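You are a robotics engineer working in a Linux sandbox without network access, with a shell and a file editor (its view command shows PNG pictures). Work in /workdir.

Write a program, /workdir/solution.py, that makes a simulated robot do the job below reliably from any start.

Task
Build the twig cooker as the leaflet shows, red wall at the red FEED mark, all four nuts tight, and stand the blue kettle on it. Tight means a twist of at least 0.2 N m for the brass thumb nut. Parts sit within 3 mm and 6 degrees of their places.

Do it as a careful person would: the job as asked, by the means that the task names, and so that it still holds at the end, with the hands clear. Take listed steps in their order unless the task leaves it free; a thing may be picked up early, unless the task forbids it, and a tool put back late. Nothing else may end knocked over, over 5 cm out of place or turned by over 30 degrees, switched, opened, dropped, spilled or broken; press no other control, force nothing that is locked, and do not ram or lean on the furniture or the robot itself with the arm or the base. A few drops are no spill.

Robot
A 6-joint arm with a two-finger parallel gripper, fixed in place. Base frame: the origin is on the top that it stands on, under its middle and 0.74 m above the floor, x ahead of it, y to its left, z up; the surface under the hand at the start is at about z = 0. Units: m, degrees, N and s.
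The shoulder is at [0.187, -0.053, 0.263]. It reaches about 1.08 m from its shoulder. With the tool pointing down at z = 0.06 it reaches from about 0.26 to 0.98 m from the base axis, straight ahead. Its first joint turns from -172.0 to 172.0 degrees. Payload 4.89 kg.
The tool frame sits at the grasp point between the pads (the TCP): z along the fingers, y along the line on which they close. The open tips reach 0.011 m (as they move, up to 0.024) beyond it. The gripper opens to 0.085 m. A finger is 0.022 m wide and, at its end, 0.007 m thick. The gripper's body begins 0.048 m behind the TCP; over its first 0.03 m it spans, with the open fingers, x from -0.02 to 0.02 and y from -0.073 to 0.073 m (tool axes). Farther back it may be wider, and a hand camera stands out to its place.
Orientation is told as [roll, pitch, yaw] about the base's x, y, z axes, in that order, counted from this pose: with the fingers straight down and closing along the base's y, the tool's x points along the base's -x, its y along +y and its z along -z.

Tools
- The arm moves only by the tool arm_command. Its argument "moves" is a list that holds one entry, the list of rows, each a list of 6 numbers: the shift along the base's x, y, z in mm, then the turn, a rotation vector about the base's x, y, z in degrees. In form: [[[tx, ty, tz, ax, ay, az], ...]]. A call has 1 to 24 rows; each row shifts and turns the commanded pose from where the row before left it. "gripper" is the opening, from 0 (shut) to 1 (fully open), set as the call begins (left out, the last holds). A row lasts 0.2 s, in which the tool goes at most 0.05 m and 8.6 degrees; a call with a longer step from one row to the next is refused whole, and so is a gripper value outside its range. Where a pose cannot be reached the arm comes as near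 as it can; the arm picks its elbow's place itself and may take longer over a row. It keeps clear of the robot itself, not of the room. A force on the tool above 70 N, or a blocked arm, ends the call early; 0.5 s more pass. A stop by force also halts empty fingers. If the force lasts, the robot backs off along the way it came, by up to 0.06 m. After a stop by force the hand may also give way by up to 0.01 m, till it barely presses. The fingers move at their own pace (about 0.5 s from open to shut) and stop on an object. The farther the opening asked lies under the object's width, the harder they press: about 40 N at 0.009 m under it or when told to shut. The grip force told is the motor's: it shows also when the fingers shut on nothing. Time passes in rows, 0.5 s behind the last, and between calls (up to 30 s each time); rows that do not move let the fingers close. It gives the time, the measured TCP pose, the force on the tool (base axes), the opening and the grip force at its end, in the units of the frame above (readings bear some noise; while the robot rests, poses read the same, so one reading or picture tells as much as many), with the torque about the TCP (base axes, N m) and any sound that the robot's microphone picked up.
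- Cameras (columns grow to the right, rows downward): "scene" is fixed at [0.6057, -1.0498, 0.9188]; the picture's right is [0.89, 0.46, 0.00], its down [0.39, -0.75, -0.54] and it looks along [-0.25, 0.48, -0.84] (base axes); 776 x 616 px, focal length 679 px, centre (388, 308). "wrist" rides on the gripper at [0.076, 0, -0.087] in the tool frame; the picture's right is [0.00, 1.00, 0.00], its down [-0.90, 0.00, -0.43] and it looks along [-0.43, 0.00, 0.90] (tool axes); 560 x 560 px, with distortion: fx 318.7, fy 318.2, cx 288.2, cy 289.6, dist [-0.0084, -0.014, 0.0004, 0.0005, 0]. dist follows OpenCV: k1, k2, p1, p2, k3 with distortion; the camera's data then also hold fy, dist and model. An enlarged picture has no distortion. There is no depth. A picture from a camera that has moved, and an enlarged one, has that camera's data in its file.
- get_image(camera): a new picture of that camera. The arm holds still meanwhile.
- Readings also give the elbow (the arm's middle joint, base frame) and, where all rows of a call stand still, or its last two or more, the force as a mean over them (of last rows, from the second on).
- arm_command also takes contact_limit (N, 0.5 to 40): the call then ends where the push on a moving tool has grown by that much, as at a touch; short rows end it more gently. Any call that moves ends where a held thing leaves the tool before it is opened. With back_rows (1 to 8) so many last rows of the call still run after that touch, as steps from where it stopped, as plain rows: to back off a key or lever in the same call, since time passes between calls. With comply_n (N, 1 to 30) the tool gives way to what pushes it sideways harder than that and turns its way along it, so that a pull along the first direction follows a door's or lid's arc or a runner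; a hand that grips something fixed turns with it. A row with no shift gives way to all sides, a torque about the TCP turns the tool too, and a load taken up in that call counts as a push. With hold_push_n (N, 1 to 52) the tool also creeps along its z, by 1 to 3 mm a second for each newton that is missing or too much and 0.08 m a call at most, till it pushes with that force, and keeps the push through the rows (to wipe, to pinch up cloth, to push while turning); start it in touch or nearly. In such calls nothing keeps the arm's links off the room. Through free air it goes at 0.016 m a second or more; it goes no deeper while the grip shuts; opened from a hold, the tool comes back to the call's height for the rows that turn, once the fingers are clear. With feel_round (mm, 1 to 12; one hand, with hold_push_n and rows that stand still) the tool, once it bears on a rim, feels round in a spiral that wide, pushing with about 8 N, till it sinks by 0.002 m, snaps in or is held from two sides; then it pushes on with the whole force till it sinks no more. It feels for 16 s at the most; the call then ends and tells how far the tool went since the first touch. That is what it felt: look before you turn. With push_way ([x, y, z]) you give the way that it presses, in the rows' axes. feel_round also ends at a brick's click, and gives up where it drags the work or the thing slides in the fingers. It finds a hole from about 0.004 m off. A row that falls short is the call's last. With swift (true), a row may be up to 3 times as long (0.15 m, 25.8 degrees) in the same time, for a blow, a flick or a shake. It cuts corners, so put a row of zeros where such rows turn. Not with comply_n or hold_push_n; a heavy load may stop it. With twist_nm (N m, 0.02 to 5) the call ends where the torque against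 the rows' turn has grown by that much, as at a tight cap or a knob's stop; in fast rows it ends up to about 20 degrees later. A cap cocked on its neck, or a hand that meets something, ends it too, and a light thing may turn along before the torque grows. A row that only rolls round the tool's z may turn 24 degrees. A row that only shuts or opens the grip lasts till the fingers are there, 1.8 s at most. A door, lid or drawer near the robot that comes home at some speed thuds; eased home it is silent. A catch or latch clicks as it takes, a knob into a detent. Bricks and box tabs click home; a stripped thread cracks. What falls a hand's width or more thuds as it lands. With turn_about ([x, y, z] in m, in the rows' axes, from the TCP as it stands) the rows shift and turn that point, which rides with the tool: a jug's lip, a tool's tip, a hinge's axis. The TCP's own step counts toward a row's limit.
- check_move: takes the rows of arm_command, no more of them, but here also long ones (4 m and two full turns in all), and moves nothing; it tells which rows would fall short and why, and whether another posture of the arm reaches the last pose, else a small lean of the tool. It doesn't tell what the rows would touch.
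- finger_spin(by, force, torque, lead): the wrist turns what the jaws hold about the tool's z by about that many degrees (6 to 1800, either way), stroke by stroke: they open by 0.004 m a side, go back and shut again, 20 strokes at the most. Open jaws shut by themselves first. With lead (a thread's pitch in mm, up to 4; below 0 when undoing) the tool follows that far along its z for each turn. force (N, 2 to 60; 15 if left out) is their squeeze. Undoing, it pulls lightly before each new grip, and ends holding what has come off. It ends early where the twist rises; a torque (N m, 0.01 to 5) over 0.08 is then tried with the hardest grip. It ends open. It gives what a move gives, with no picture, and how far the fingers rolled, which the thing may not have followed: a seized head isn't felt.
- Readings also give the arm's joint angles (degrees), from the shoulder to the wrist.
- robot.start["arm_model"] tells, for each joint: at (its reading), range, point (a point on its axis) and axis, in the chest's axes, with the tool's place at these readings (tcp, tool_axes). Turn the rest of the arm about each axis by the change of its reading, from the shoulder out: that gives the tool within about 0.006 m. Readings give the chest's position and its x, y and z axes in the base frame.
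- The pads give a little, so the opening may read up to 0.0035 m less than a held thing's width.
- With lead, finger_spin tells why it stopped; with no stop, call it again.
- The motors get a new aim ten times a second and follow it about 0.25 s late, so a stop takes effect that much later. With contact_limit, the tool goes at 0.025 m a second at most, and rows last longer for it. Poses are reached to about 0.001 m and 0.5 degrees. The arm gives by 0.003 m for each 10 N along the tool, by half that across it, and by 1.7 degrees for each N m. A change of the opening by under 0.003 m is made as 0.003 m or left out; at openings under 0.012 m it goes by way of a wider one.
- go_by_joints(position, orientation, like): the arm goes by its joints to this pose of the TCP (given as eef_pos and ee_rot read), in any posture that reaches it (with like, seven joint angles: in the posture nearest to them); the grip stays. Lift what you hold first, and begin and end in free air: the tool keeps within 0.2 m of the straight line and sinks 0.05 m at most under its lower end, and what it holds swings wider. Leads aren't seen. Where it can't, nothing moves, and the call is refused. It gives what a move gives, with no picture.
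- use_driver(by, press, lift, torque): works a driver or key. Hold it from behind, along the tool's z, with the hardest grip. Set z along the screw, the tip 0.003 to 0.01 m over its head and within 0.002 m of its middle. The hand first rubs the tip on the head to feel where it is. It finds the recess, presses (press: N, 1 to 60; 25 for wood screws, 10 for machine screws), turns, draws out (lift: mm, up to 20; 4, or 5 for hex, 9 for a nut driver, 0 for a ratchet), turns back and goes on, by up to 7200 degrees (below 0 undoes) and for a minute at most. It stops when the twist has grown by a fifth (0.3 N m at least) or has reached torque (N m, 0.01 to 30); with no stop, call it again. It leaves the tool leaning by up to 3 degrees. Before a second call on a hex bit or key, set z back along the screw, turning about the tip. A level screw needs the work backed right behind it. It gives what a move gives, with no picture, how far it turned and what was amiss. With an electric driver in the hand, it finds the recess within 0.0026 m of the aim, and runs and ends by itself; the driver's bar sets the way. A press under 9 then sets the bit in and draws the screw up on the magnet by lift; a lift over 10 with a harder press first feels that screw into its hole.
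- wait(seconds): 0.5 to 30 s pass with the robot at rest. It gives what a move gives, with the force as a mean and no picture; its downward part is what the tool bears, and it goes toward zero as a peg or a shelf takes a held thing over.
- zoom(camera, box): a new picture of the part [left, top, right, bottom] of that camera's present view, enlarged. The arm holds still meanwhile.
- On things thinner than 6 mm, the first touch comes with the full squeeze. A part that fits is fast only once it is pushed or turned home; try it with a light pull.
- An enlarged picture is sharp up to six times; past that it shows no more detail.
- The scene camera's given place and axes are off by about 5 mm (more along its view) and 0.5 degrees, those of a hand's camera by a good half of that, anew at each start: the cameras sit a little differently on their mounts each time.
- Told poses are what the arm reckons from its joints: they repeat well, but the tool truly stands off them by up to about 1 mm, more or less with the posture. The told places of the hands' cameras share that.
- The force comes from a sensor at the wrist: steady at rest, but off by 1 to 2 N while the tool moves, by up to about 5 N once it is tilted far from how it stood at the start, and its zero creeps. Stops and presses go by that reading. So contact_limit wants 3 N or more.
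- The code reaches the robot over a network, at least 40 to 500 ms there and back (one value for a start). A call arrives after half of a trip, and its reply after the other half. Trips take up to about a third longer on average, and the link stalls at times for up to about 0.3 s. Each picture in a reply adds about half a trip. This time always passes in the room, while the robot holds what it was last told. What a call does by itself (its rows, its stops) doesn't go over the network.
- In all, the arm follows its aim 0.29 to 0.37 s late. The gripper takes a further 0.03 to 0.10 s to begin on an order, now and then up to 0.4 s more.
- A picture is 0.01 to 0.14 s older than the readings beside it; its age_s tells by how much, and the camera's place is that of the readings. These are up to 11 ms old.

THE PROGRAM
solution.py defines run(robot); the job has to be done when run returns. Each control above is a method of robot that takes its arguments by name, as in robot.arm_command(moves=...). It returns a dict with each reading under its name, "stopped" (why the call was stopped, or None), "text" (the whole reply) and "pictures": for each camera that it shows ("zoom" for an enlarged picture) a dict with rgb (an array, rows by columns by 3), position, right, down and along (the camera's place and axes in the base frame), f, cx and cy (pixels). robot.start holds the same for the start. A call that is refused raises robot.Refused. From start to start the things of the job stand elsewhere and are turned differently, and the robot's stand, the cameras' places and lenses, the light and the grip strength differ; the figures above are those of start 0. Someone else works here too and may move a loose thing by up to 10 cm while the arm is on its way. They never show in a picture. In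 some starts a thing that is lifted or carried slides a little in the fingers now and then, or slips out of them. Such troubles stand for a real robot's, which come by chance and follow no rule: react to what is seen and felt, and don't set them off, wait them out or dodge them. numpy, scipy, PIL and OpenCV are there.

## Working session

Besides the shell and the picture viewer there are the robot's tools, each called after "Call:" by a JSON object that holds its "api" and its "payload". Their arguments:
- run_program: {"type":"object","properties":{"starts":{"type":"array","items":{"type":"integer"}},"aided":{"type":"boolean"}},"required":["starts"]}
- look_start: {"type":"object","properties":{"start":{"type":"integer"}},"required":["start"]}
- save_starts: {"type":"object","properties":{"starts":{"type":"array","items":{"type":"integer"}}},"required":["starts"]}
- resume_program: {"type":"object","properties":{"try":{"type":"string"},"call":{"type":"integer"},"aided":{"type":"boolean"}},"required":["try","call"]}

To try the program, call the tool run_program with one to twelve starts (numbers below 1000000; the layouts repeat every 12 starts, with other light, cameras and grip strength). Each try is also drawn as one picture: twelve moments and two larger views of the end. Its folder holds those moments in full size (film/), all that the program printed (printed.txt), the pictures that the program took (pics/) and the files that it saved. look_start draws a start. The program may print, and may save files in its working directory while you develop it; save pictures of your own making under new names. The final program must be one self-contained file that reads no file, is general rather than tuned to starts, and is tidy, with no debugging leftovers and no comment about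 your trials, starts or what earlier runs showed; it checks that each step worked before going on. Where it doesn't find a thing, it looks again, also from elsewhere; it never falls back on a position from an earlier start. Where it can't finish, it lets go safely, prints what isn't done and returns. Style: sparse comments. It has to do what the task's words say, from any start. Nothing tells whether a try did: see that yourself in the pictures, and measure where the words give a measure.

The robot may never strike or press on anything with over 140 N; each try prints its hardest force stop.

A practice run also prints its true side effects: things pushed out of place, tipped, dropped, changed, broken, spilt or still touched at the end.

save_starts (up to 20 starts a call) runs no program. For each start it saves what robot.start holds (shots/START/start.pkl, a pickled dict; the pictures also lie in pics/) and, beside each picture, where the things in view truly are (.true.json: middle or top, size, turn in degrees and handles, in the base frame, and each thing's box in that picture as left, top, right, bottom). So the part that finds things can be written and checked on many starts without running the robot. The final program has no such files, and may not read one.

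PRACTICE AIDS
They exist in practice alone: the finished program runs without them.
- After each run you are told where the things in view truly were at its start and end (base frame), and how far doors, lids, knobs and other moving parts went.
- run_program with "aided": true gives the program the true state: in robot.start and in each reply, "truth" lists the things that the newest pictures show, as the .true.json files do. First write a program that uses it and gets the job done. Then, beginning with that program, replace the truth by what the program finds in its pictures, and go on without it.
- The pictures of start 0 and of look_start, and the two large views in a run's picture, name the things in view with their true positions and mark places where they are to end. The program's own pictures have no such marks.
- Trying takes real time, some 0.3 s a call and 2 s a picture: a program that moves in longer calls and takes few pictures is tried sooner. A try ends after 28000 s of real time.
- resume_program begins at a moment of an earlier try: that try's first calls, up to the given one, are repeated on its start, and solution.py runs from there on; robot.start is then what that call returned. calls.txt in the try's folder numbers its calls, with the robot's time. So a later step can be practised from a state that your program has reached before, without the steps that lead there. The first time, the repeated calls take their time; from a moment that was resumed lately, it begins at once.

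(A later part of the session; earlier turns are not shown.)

```bash
cd /workdir && ls src dev | head -100 && wc -l src/*.py solution.py && cat src/e_z_job.py
```

```text
dev:
base0.py
c1.py
crop.py
cur.py
e1.py
e2.py
e3.py
e4.py
e5.py
ed.py
f1.py
final_1.py
fix0.npy
h_break.py
h_drop.py
h_nut.py
h_pw.py
h_shift.py
inj.py
lg.py
m1.py
m2.py
m3.py
m4.py
m5.py
m6.py
m7.py
m8.py
m9.py
main.py
off.py
ov.py
pc.py
probe.py
sh.py
sm.py
sol_012.py
st.py
t1.py
t10.py
t11.py
t12.py
t13.py
t14.py
t2.py
t3.py
t4.py
t5.py
t6.py
t7.py
t8.py
t9.py
u1.py
v0.py

src:
a_geo.py
b_models.py
c_search.py
c_vision.py
d_arm.py
dev.py
e_parts.py
e_z_job.py
z_run.py
   106 src/a_geo.py
   217 src/b_models.py
    54 src/c_search.py
   104 src/c_vision.py
   185 src/d_arm.py
    74 src/dev.py
   107 src/e_parts.py
   529 src/e_z_job.py
    14 src/z_run.py
  1293 solution.py
  2683 total
# How far a pose may be off: x, y, z in metres, then the turns about them in degrees.
ON_TABLE = (0.005, 0.005, 0.0005, 0.01, 0.01, 3)
TUMBLED = (0.004, 0.004, 0.004, 6, 6, 0.01)
IN_PLACE = (0.0015, 0.0015, 0.002, 0.3, 0.3, 1.5)
IN_HAND = (0.0015, 0.0006, 0.002, 1, 1.5, 0.3)
SHEET_IN_HAND = (0.0001, 0.0006, 0.005, 0.4, 0.01, 0.3)
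SEEN = 0.5  # share of an outline that has to be met
TABLE = (0.65, 0.5)  # how far from the hearth things are sought
LEAFLET = 0.2  # how far behind the hearth's middle the leaflet may begin
CRAMPED = 1000  # cost of a pose in which the hand may touch something
THREAD, PITCH, SWING = 0.006, 0.001, 165  # a nut's way on its thread, its pitch, and half a stroke of the wrist


class Job:
    def __init__(self, robot):
        self.robot, self.arm = robot, Arm(robot)
        self.hearth = self.rack = None
        self.loose, self.built = [], []   # parts with their poses: in the base frame, and in the hearth's
        self.part = self.hold = None      # what the fingers hold, and its pose in the tool frame
        self.origin = self.place = None   # where that was taken, and where in the hearth's frame it goes
        self.tried = []                   # the grasps of this step so far
        self.seen = []                    # the parts as they were first found

    def count(self, part):
        return sum(p is part for p, _ in self.built)

    def waiting(self, part):
        return [T for p, T in self.loose if p is part]

    def forget(self, part):
        self.loose = [(p, T) for p, T in self.loose if p is not part]

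    def strike(self, P):
        self.loose = [(p, T) for p, T in self.loose if T is not P]

    # Finding things

    def past_cooker(self, view, parts=PARTS):
        for part, place in self.built:
            if part in parts:
                view = view.past(self.hearth @ place, part.boxes)
        return view.past(self.arm.at @ self.hold, self.part.boxes) if self.part else view

    def landmarks(self):
        """The outline by which the cooker is known at this stage, and the parts that may hide it."""
        if self.count(TOP_BAR):
            return screwed_edges, BARS
        return (closed_edges, (NUT, LOW_BAR)) if self.count(PLATE) else (hearth_edges, PARTS)

    def spot_hearth(self):
        """Finds the hearth from afar, with a hint from the scene camera where its last place is no help."""
        arm, H = self.arm, self.hearth
        model, period = (self.landmarks()[0], 90) if self.count(PLATE) else (base_edges, 360)
        for tries, last in enumerate((0, 70, -70, 0, 110, -110)):
            if self.hearth is None or tries > 2:
                scene = View(self.robot.get_image(camera='scene')['pictures']['scene'])
                H = search([scene], base_edges, np.eye(4), (1, 1), 360, 1)[0][0]
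            arm.travel(arm.sight(H[:3, 3] + UP * 0.04, 0.48 if self.part else 0.42, last), 0.38)
            view = self.past_cooker(arm.look(), ())
            T, share = fit([view], model, search([view], model, H, (0.15, 0.15), period, 1)[0][0], ON_TABLE, 0.006)
            tag(model.__name__, T, share, 'spot hearth')  # DEV
            if share > SEEN:
                self.hearth = T
                return
        raise Trouble('the hearth is not to be found')

    def measure_hearth(self):
        """Measures the bare hearth from several sides, and with it how the hand's camera sits."""
        arm, side = self.arm, np.sign(posture(self.arm.at)[2]) or 1
        self.spot_hearth()
        views, H = [], self.hearth
        sights = (0, 0.42, 0), (100, 0.3, 0), (100, 0.27, 20), (0, 0.25, 0), (-100, 0.27, 20), (-100, 0.33, -15)
        for last, distance, tip in sights:
            arm.travel(arm.sight(H[:3, 3] + UP * 0.04, distance, last * side, tip), 0)
            views.append(arm.look(apply(H, filled(HEARTH_BOXES * 1.2, 1))))
        H, share, mount = fit(views, hearth_edges, H, (0.01, 0.01, 0.001, 0.05, 0.05, 3), 0.008, np.eye(4))
        tag('hearth', H, share, show(mount))  # DEV
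        if share < 0.75:
            raise Trouble('the views of the hearth do not agree')
        self.hearth, arm.mount = H, mount

    def refit_hearth(self):
        """Whether the hearth is still about where it was; follows it if it has crept."""
        model, hiding = self.landmarks()
        view = self.past_cooker(self.arm.look(), hiding)
        if len(view.outline(model, self.hearth)) < 12:
            return True
        H, share = fit([view], model, self.hearth, (0.0015, 0.0015, 0.0002, 0.01, 0.01, 0.5), 0.003)
        tag(model.__name__, H, share, 'hearth ' + show(inv(self.hearth) @ H))  # DEV
        if share > SEEN:
            self.hearth = H
        return share > SEEN

    def spot(self, views, part, area, half, period, count, lies=None):
        """The best places of a part in these pictures, as it waits or as it may lie."""
        area, found, kept = pose(*area[:2, 3], 0, yaw_of(area)), [], []
        for A in lies or [pose(z=part.rest)]:
            model = posed(part.outline(A), A)
            for T, score in search(views, model, area, half, period, count + 4 + self.count(part)):
                T, share = fit(views, model, T, ON_TABLE, 0.006)
                T, share = fit(views, part.fallen, T @ A, TUMBLED, 0.005) if has_fallen(A) else (T @ A, share)
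                leans = has_fallen(A) and part is WALL and share > 0.72  # its top edge would pass for an upright wall
                found.append((share + score / 2 + leans, share, T))
        for _, share, T in sorted(found, key=lambda f: -f[0]):
            log('spot', part.name, show(T), round(share, 2), round(_, 2))  # DEV
            taken = any(p.covers(A, part.middle(T)) for p, A in self.loose + [(part, A) for A in kept])
            if share > 0.65 and norm(part.middle(T)[:2] - self.hearth[:2, 3]) > 0.095 and not taken:
                kept.append(T)
        return kept[:count]

    def tour(self, sights, height, points=None):
        """Pictures from those of the sights that the arm can reach."""
        views = []
        for sight in sights:
            try:
                T = self.arm.sight(*sight)
            except Trouble:
                continue
            self.arm.travel(T, height)
            views.append(self.past_cooker(self.arm.look(points)))
        return views

    def survey(self, y, distance):
        """Finds all the parts that wait to be fitted."""
        self.loose = []
        views = self.tour([(apply(self.hearth, (x, y, 0)), distance) for x in (0.38, 0.15, -0.15, -0.38)], 0.3)
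        for kind in KINDS:
            wanted, found = [p for p in kind for _ in range(p.count - self.count(p))], []
            if wanted and self.rack is not None and kind in ((WALL,), BARS):
                found = self.spot(views, kind[0], self.rack, (0.008, 0.3), 8, len(wanted))
            if len(found) < len(wanted):
                found = max(found, self.spot(views, kind[0], self.hearth, TABLE, kind[0].period, len(wanted)), key=len)
            if found and kind[0] is FEED_WALL:
                self.rack = found[0]
            self.loose += zip(wanted, found)
        self.seen = max(self.seen, list(self.loose), key=len)
        return views

    def examine(self, part, P):
        """Looks closely round P, from three sides, for a part that may have fallen."""
        middle, side = part.middle(P), np.sign(posture(self.arm.at)[2]) or 1
        self.strike(P)
        if apply(inv(self.hearth), middle)[1] > LEAFLET:
            return False
        views = self.tour([(middle, 0.35, last * side, 10) for last in (100, 0, -100)], 0.26,
                          middle + filled(block(0.08, 0.08, -0.01, 0.03), 1))
        found = self.spot(views, part, pose(*middle), (0.07, 0.07), 360, 1, part.lies)
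        log('NOTE examined', part.name, [round(tilt_of(T)) for T in found])  # DEV
        [tag(part.outline(T).__name__, T) for T in found]  # DEV
        self.loose += [(part, T) for T in found]
        return bool(found)

    def nearest(self, part):
        """The next part of that kind. A leaning wall comes first, other fallen parts come last."""
        if part.lies and self.origin is not None:
            self.examine(part, self.origin)
        for y, distance in ((-0.07, 0.47), (-0.2, 0.4), (0.1, 0.44)):
            if not self.waiting(part):
                views = self.survey(y, distance)
                if part.lies and len(self.waiting(part)) < part.count - self.count(part):
                    any(self.examine(part, T) for T in self.spot(views, part, self.hearth, TABLE, 360, 3, part.lies))
        if not self.waiting(part):
            raise Trouble(f'the {part.name} is not to be found')
        return min(self.waiting(part), key=lambda T: (has_fallen(T) != (part is WALL), norm(T[:2, 3])))

    def recheck(self, part, spread, slack=0):
        """Looks whether the part is still there, and just where. A sheet may be off lengthwise by slack."""
        P, flat = self.origin, pose(*part.middle(self.origin))
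        view = self.arm.look(None if has_fallen(P) else np.vstack([part.points(P @ pose(x)) for x in (-slack, slack)]))
        in_cooker = apart(P, self.hearth) < 0.1 and not part.unseen
        model = posed(part.held if in_cooker and not has_fallen(P) else part.outline(P), inv(flat) @ P)
        T, share = fit([view], model, flat, spread, 1.3 * spread[0])
        if slack and share < 0.95:
            fits = [fit([view], model, moved(T, P[:3, 0] * x), spread, 0.006) for x in np.linspace(-slack, slack, 9)]
            T, share = max(fits, key=lambda f: f[1] * len(view.outline(model, f[0])) - 100 * apart(f[0], T))
        tag(part.outline(P).__name__, T @ inv(flat) @ P, share)  # DEV
        flipped = (part is NUT and not has_fallen(P)
                   and fit([view], part.fallen, P @ UPSIDE_DOWN, spread, 0.006)[1] > share - 0.2)
        if share < SEEN or flipped:
            self.forget(part)
            raise Trouble(f'the {part.name} is not where it was')
        self.strike(P)
        self.origin = T @ inv(flat) @ P
        self.loose.append((part, self.origin))
        return view

    def refit_hold(self):
        """Measures how the part sits in the fingers, where it may have slid down; gives how far it has moved."""
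        part, old, tool = self.part, self.hold, self.arm.at
        view = self.arm.look(np.vstack([part.points(moved(tool @ old, -UP * sink)) for sink in (0, 0.025)]))

        def best(starts):
            fits = [fit([view], posed(part.held, old), T, SHEET_IN_HAND if part.unseen else IN_HAND) for T in starts]
            costs = [3 * norm((T - tool)[:3, 3]) + 0.01 * norm(turn_between(tool, T)) - share for T, share in fits]
            return fits[np.argmin(costs)]

        slid = [moved(tool, -UP * sink) for sink in np.arange(0, 0.026, 0.012 if part.unseen else 0.004)]
        T, share = best([T @ pose(y=y) for T in slid for y in (0, 0.001, -0.001)])
        if share < 0.7 and not part.unseen:
            log('first', share, show(inv(tool) @ T))  # DEV
            T, share = best([T @ pose(x, pitch=pitch) for T in [T] + slid[:5]
                             for x in (0, 0.004, -0.004) for pitch in (0, 4, -4, 8, -8)])
        hold = inv(tool) @ T @ old
        if part.unseen:
            hold[[0, 2], 3] = old[[0, 2], 3]
        tag(part.held.__name__, tool @ hold, share, 'in hand ' + show(inv(tool) @ T))  # DEV
        if share < SEEN:
            raise Trouble(f'the {part.name} is not in the fingers as it should be')
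        self.hold = hold
        return norm((hold - old)[:3, 3])

    # Taking and carrying

    def cooker(self):
        return apply(self.hearth, np.vstack([filled(HEARTH_BOXES)] + [p.points(T) for p, T in self.built]))

    def obstacles(self, part, P):
        """Points that fill all that stands round the part at P."""
        things = [p.points(T) for p, T in self.loose if T is not P]
        if has_fallen(P) or not len(part.holder):
            things += [apply(T, filled(p.holder)) for p, T in self.seen if len(p.holder)]
        return np.vstack([self.cooker(), filled(STAND), *things])

    def effort(self, part, tool, points, margin):
        """What it costs to bring the open hand there, by its lean, its lack of room and the twist of the wrist."""
        opening, joints = part.width + 0.016, wrist_joints(tool)
        if tool[2, 2] > -0.45 or not (in_reach(tool) and in_reach(moved(tool, UP * 0.14))):
            return np.inf
        if apply(tool, filled(hand_boxes(opening), 1))[:, 2].min() < 0 or joints[:, 2].min() < 0.08:
            return np.inf
        room = min(clearance(tool, opening, points), norm(points - joints[:, None], axis=2).min() - 0.07)
        _, y, z = apply(inv(self.hearth), joints).T
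        behind = np.minimum(y - LEAFLET - 0.15 * z, 0.4 - z).max()
        return ((1 + tool[2, 2]) * 30 + max(0, margin - room) * 2000 + CRAMPED * (room < 0) + max(0, behind) * 200
                + abs(posture(tool)[2]) / 200)

    def picks(self, part, P, grasps):
        """The grasps that the arm can bring to the part at P, each with its cost."""
        around = self.obstacles(part, self.origin)
        for G in grasps:
            again = sum(apart(T, P @ G) < 0.005 and norm(turn_between(T, P @ G)) < 12 for T in self.tried)
            cost = self.effort(part, P @ G, around, 0.012) + 10 * again
            if cost < np.inf:
                yield cost, G

    def best(self, part, options, limit=np.inf):
        cost, *choice = min(options, key=lambda option: option[0], default=[np.inf])
        if cost >= limit:
            self.forget(part)
            raise Trouble(f'the {part.name} is out of reach')
        log('plan', part.name, round(cost, 2), *map(show, choice))  # DEV
        return choice

    def plan(self, part, P, places):
        """The grasp, and the one of the equal places, that the arm reaches with most room and least lean."""
        cooker = self.cooker()
        return self.best(part, [(cost + self.effort(part, self.hearth @ place @ G, cooker, 0.008), G, place)
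                                for cost, G in self.picks(part, P, part.grasps) for place in places])

    def safe_height(self, T):
        """The height of the tool, turned like T, at which hand and load pass over everything."""
        points, top = filled(hand_boxes(self.arm.width), 1), 0.175 if self.count(LOW_BAR) else 0.16
        if self.part:
            points = np.vstack([points, self.part.points(self.hold @ pose(z=-self.part.unseen))])
        return top - min((points @ A[2, :3]).min() for A in (T, self.arm.at))

    def hover(self, part, T):
        self.tried.append(T)
        height = max(self.safe_height(T), T[2, 3] + 0.04)
        self.arm.travel(moved(T, UP * (height - T[2, 3])), height, gripper=(part.width + 0.016) / 0.085)

    def grasp(self, part, G):
        arm = self.arm
        arm.go(moved(self.origin @ G, UP * 0.03), 0.005, contact_limit=6)
        self.recheck(part, ON_TABLE)
        arm.go(self.origin @ G, 0.005, contact_limit=6)
        self.recheck(part, (0.002, 0.002, 0.0005, 0.01, 0.01, 1))
        arm.grip(0)
        if not part.between(arm.width):
            raise Trouble(f'the fingers missed the {part.name}')
        log('hold vs nominal', show(inv(arm.at) @ self.origin @ G), 'grip', arm.reply['gripper_force'], arm.width)  # DEV
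        self.strike(self.origin)
        del self.tried[-1]
        self.part, self.hold = part, inv(G)
        self.hold[[0, 2], 3] = (inv(arm.at) @ self.origin)[[0, 2], 3]
        self.lift()

    def take(self, part, places):
        self.place = None
        self.origin = self.nearest(part)
        if has_fallen(self.origin):
            (self.stand_up if part is WALL else self.turn_up)(part)
            raise Trouble(f'the {part.name} had fallen over')
        G, self.place = self.plan(part, self.origin, places)
        self.hover(part, self.origin @ G)
        view = self.recheck(part, ON_TABLE, 0.032 if part.unseen else 0)
        if part is LOW_BAR and not notch_up(view, self.origin):
            self.loose = [(BARS[p is TOP_BAR] if p in BARS else p, T) for p, T in self.loose]
            raise Trouble('this is the other bar')
        self.grasp(part, G)
        self.refit_hold()

    def lift(self):
        """Lifts the part, first drawing it out if it stands under the robot's stand."""
        points = self.part.points(self.origin)
        out = STAND[0, 1, 0] + 0.012 - points[abs(points[:, 1]) < STAND[0, 1, 1] + 0.01, 0].min(initial=1)
        if out > 0:
            self.arm.move(UP * 0.004, 0.002)
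            self.arm.move((out, 0, 0), 0.005)
            self.origin = moved(self.origin, (out, 0, 0))
        self.arm.move(UP * 0.04, 0.005)

    def let_go(self, part):
        arm = self.arm
        arm.grip(part.width + 0.016)
        self.part = None
        arm.go(moved(arm.at, UP * max(0.06, self.safe_height(arm.at) - arm.at[2, 3])))

    def set_down(self, P):
        arm, part = self.arm, self.part
        T = moved(P @ inv(self.hold), UP * (0.025 + part.unseen))
        arm.travel(T, self.safe_height(T))
        arm.shift(-UP * (0.03 + part.unseen), 0.001, contact_limit=4)
        self.origin = P
        self.let_go(part)

    # Fallen parts

    def free_spots(self, around):
        """Roomy spots of the table, between places where things have stood."""
        places = np.array([p.middle(T)[:2] for p, T in self.seen] + [self.hearth[:2, 3]])
        spots, kept = (places[:, None] + places).reshape(-1, 2) / 2, []
        room = KDTree(around[:, :2]).query(spots)[0]
        for i in np.argsort(-room):
            if room[i] > 0.03 and all(norm(spots[i] - other) > 0.06 for other in kept):
                kept.append(spots[i])
        return kept[:6]

    def turn_up(self, part):
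        """Sets a fallen part down on a free spot: upright, or else lying so that the next grasp can stand it up."""
        around = self.obstacles(part, self.origin)
        tree, righting = KDTree(around), [A @ G for A in part.alike for G in part.turning if G[2, 2] < -0.5]
        goals = [pose(*spot, 0.002, yaw) @ A for spot in self.free_spots(around) for yaw in range(0, 360, 30)
                 for A in (pose(), part.lies[0])]
        goals = [(45 + min(self.effort(part, T @ G, around, 0.012) for G in righting) if has_fallen(T) else 0, T)
                 for T in goals if tree.query(part.points(T))[0].min() > 0.02]
        picks = [(cost, G, A) for A in part.alike for cost, G in self.picks(part, self.origin @ A, part.turning)]
        options = [(cost + self.effort(part, T @ G, around, 0.02) + ahead, A @ G, T @ inv(A))
                   for cost, G, A in sorted(picks, key=lambda pick: pick[0])[:24] for ahead, T in goals]
        G, goal = self.best(part, options, CRAMPED + 150)
        self.hover(part, self.origin @ G)
        self.grasp(part, G)
        self.set_down(goal)

    def stand_up(self, part):
        """Sweeps a leaning wall upright by its top edge, so that it drops back into its slot."""
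        arm, P, edge = self.arm, self.origin, (0, 0, 0.099)
        lean, upright = np.degrees(np.arctan2(P[2, 1], P[2, 2])), pose(*P[:3, 3], yaw_of(P))
        T = upright @ self.best(part, self.picks(part, upright, part.grasps))[0]
        tips = apply(T, [(0.011, 0, 0.024), (-0.011, 0, 0.024)])
        T = moved(T, UP * (apply(upright, edge)[2] - 0.006 - tips[:, 2].min()))
        path = [moved(T, apply(upright @ pose(roll=lean * k), edge) - apply(upright, edge))
                for k in np.linspace(1, -0.04, 7)]
        self.hover(part, path[0])
        arm.go(path[0], 0.005, contact_limit=6)
        for T in path:
            arm.go(moved(T, upright[:3, 1] * np.sign(lean) * 0.008), 0.005, contact_limit=8)
        self.strike(P)
        self.origin = upright
        self.let_go(part)

    # Placing

    def tool_for(self, above):
        return moved(self.hearth @ self.place @ inv(self.hold), UP * above)

    def above(self):
        return (self.arm.at @ self.hold - self.hearth @ self.place)[2, 3]

    def aim(self, entry):
        arm, over = self.arm, entry + 0.005 + self.part.unseen
        for tries in range(2):
            if tries:
                self.spot_hearth()
            T = self.tool_for(over + 0.025)
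            arm.travel(T, self.safe_height(T))
            self.refit_hold()
            if self.refit_hearth():
                break
        if self.part is NUT:
            rod = apply(self.hearth @ self.place, filled(block(0.02, 0.02, 0, 0.05), 1))
            view = self.past_cooker(arm.look(rod), [NUT])
            H, share = fit([view], rod_edges, self.hearth, (0.001, 0.001, 0.0002, 0.01, 0.01, 0.01), 0.002)
            tag('rod_edges', H, share, 'hearth ' + show(inv(self.hearth) @ H))  # DEV
            self.hearth = H if share > SEEN else self.hearth
        for _ in range(2):
            arm.line_up(self.tool_for(over), self.hold[:3, 3], 0.0003)
            if self.refit_hold() < 0.0012:
                break

    def lower(self, entry):
        """Lowers the part till it bears, feeling for the way in at a rim. Tells whether it is surely home."""
        arm, part = self.arm, self.part
        seat = THREAD if part is NUT else 0
        stopped = arm.shift(-UP * (self.above() - max(entry - 0.008, seat)), 0.0008, contact_limit=4)
        for tries in range(3):
            if not stopped and self.above() > seat + 0.008 + part.unseen:
                stopped = arm.shift(-UP * (self.above() - seat - 0.004 - part.unseen), 0.004, contact_limit=8)
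            stopped = stopped or arm.shift(-UP * (self.above() - seat + 0.008), 0.001, contact_limit=6)
            log('bottom', show(inv(self.hearth) @ arm.at @ self.hold))  # DEV
            if not part.between(arm.width):
                raise Trouble(f'the {part.name} has left the fingers')
            if self.above() > seat + 0.0025 and not part.unseen:
                self.refit_hold()
            if self.above() < seat + 0.0025 + (0.002 if part in BARS else part.unseen) or tries == 2:
                break
            arm.send([np.zeros(6)] * 3, hold_push_n=6, feel_round=2 if part.unseen else 3, push_way=[0, 0, -1])
            if norm(turn_between(arm.at, self.tool_for(0))) > 4:
                raise Trouble(f'the {part.name} has turned the hand')
            stopped = None
        if self.above() > seat + 0.0025 + part.unseen:
            raise Trouble(f'the {part.name} does not go in')
        return self.above() < seat + 0.0025

    def inspect(self, part, sure):
        """Where the part sits and whether that is its place. In doubt, it turns the camera to other sides."""
        arm, place, views = self.arm, self.hearth @ self.place, []
        model, middle = part.edges if part.unseen else part.held, (0, 0, part.boxes[0, 1, 2])
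        seat, way = THREAD if part is NUT else 0, -np.sign(posture(arm.at)[2] + 1e-6)
        for tries in range(3):
            if tries:
                arm.roll(70 * way, pace=8)
            views.append(self.past_cooker(arm.look(part.points(place))))
            starts = [moved(place, UP * (seat + up)) for up in ((0, 0.005, -0.005, 0.01) if tries else (0,))]
            fits = [fit(views, model, T, IN_PLACE) for T in starts]
            T, share = max(fits, key=lambda f: f[1] - 10 * abs((f[0] - starts[0])[2, 3]))
            off = apply(T, middle) - apply(starts[0], middle)
            tag(model.__name__, T, share, 'placed ' + show(inv(place) @ T))  # DEV
            good = share > SEEN and norm(off[:2]) < 0.0025 and off[2] < 0.0035
            if good and (sure or tries):
                break
            log('NOTE second look')  # DEV
        return T if share > SEEN else None, good

    def screw(self, N):
        """Runs the nut down in strokes of the wrist, then tightens it."""
        arm, seat, opening = self.arm, self.hearth @ self.place, (NUT.width + 0.011) / 0.085
        T = pose(*N[:3, 3], yaw_of(arm.at)) @ NUT.grasps[0]
        arm.go(moved(T, UP * 0.03), gripper=opening)
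        arm.go(T, 0.005, contact_limit=6)
        for _ in range(12):
            arm.roll(-SWING - posture(arm.at)[2], gripper=opening)
            N, share = fit([arm.look(NUT.points(N))], nut_edges, N, (0.002, 0.002, 0.003, 0.01, 0.01, 0.01))
            tag('nut_edges', N, share, 'placed ' + show(inv(self.hearth) @ N) + ' tool ' + show(inv(arm.at) @ N))  # DEV
            if share < SEEN or apart(N, seat) > 0.004:
                raise Trouble('the nut is not on its rod')
            off = (N @ NUT.grasps[0] - arm.at)[:3, 3]
            stopped = arm.roll(2 * SWING, first=off * 0.7, sink=PITCH * SWING / 180, gripper=0, twist_nm=0.22)
            if stopped and N[2, 3] < seat[2, 3] + 0.002:
                break
        if N[2, 3] > seat[2, 3] + 0.002:
            raise Trouble('the nut does not run down')
        for twist, pace in ((0.3, 4), (0.3, 10), (0.25, 10), (0.22, 10)):
            arm.roll(-60 - posture(arm.at)[2], gripper=opening)
            if 'torque grew' in (arm.roll(60, pace=pace, gripper=0, twist_nm=twist) or ''):
                self.let_go(NUT)
                return
        raise Trouble('the nut does not come tight')

    def accept(self, part, sure):
        """Checks the part in its place, and screws it down if it is a nut."""
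        T, good = self.inspect(part, sure)
        self.strike(self.origin)
        if not good:
            self.forget(part)
            self.place = None
            if T is not None:
                self.loose, self.origin = self.loose + [(part, T)], None
            raise Trouble(f'the {part.name} is not in its place')
        if part is NUT:
            self.screw(T)
        self.built.append((part, self.place))

    def install(self, part, place, entry):
        if self.part is None and self.place is not None and apart(self.arm.at, self.hearth @ self.place) < 0.08:
            return self.accept(part, False)
        if self.part and self.place is None:
            self.set_down(self.origin)
        if self.part is None:
            self.take(part, [pose(*place) @ pose(yaw=turn) for turn in np.arange(0, 360, max(part.period, 30))])
        self.aim(entry)
        sure = self.lower(entry)
        self.let_go(part)
        self.accept(part, sure)

    # When a step does not work

    def back_off(self):
        arm = self.arm
        if self.part and not self.part.between(arm.width):
            self.loose.append((self.part, self.origin))
            self.part = None
        if not self.part and arm.reply['gripper_force'] > 5:
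            arm.grip(arm.width + 0.016)
        arm.shift(UP * max(0.02, self.safe_height(arm.at) - arm.at[2, 3]), 0.01)

    def persist(self, action, *arguments):
        self.origin, self.place, self.tried = None, None, []
        for left in range(11, -1, -1):
            try:
                return action(*arguments)
            except (Trouble, self.robot.Refused) as trouble:
                log('TROUBLE', trouble)  # DEV
                print(f'{trouble}; trying again' if left else trouble)
                self.back_off()
                self.arm.look()  # DEV
                log('truth', [(t['name'], t['centre'], t['yaw'], t['tilt']) for t in TRUTH if t['tilt'] or arguments and arguments[0].name.split()[-1] in t['name']])  # DEV
                if len(self.tried) == 2 and not self.part:
                    self.loose = []
        raise Trouble('giving up')

    def withdraw(self):
        """Sets down what is still held where it was taken, and takes the hand clear."""
        arm = self.arm
        if self.part:
            self.set_down(self.origin)
        arm.shift(UP * max(0, 0.38 - arm.at[2, 3]), 0.03)
```

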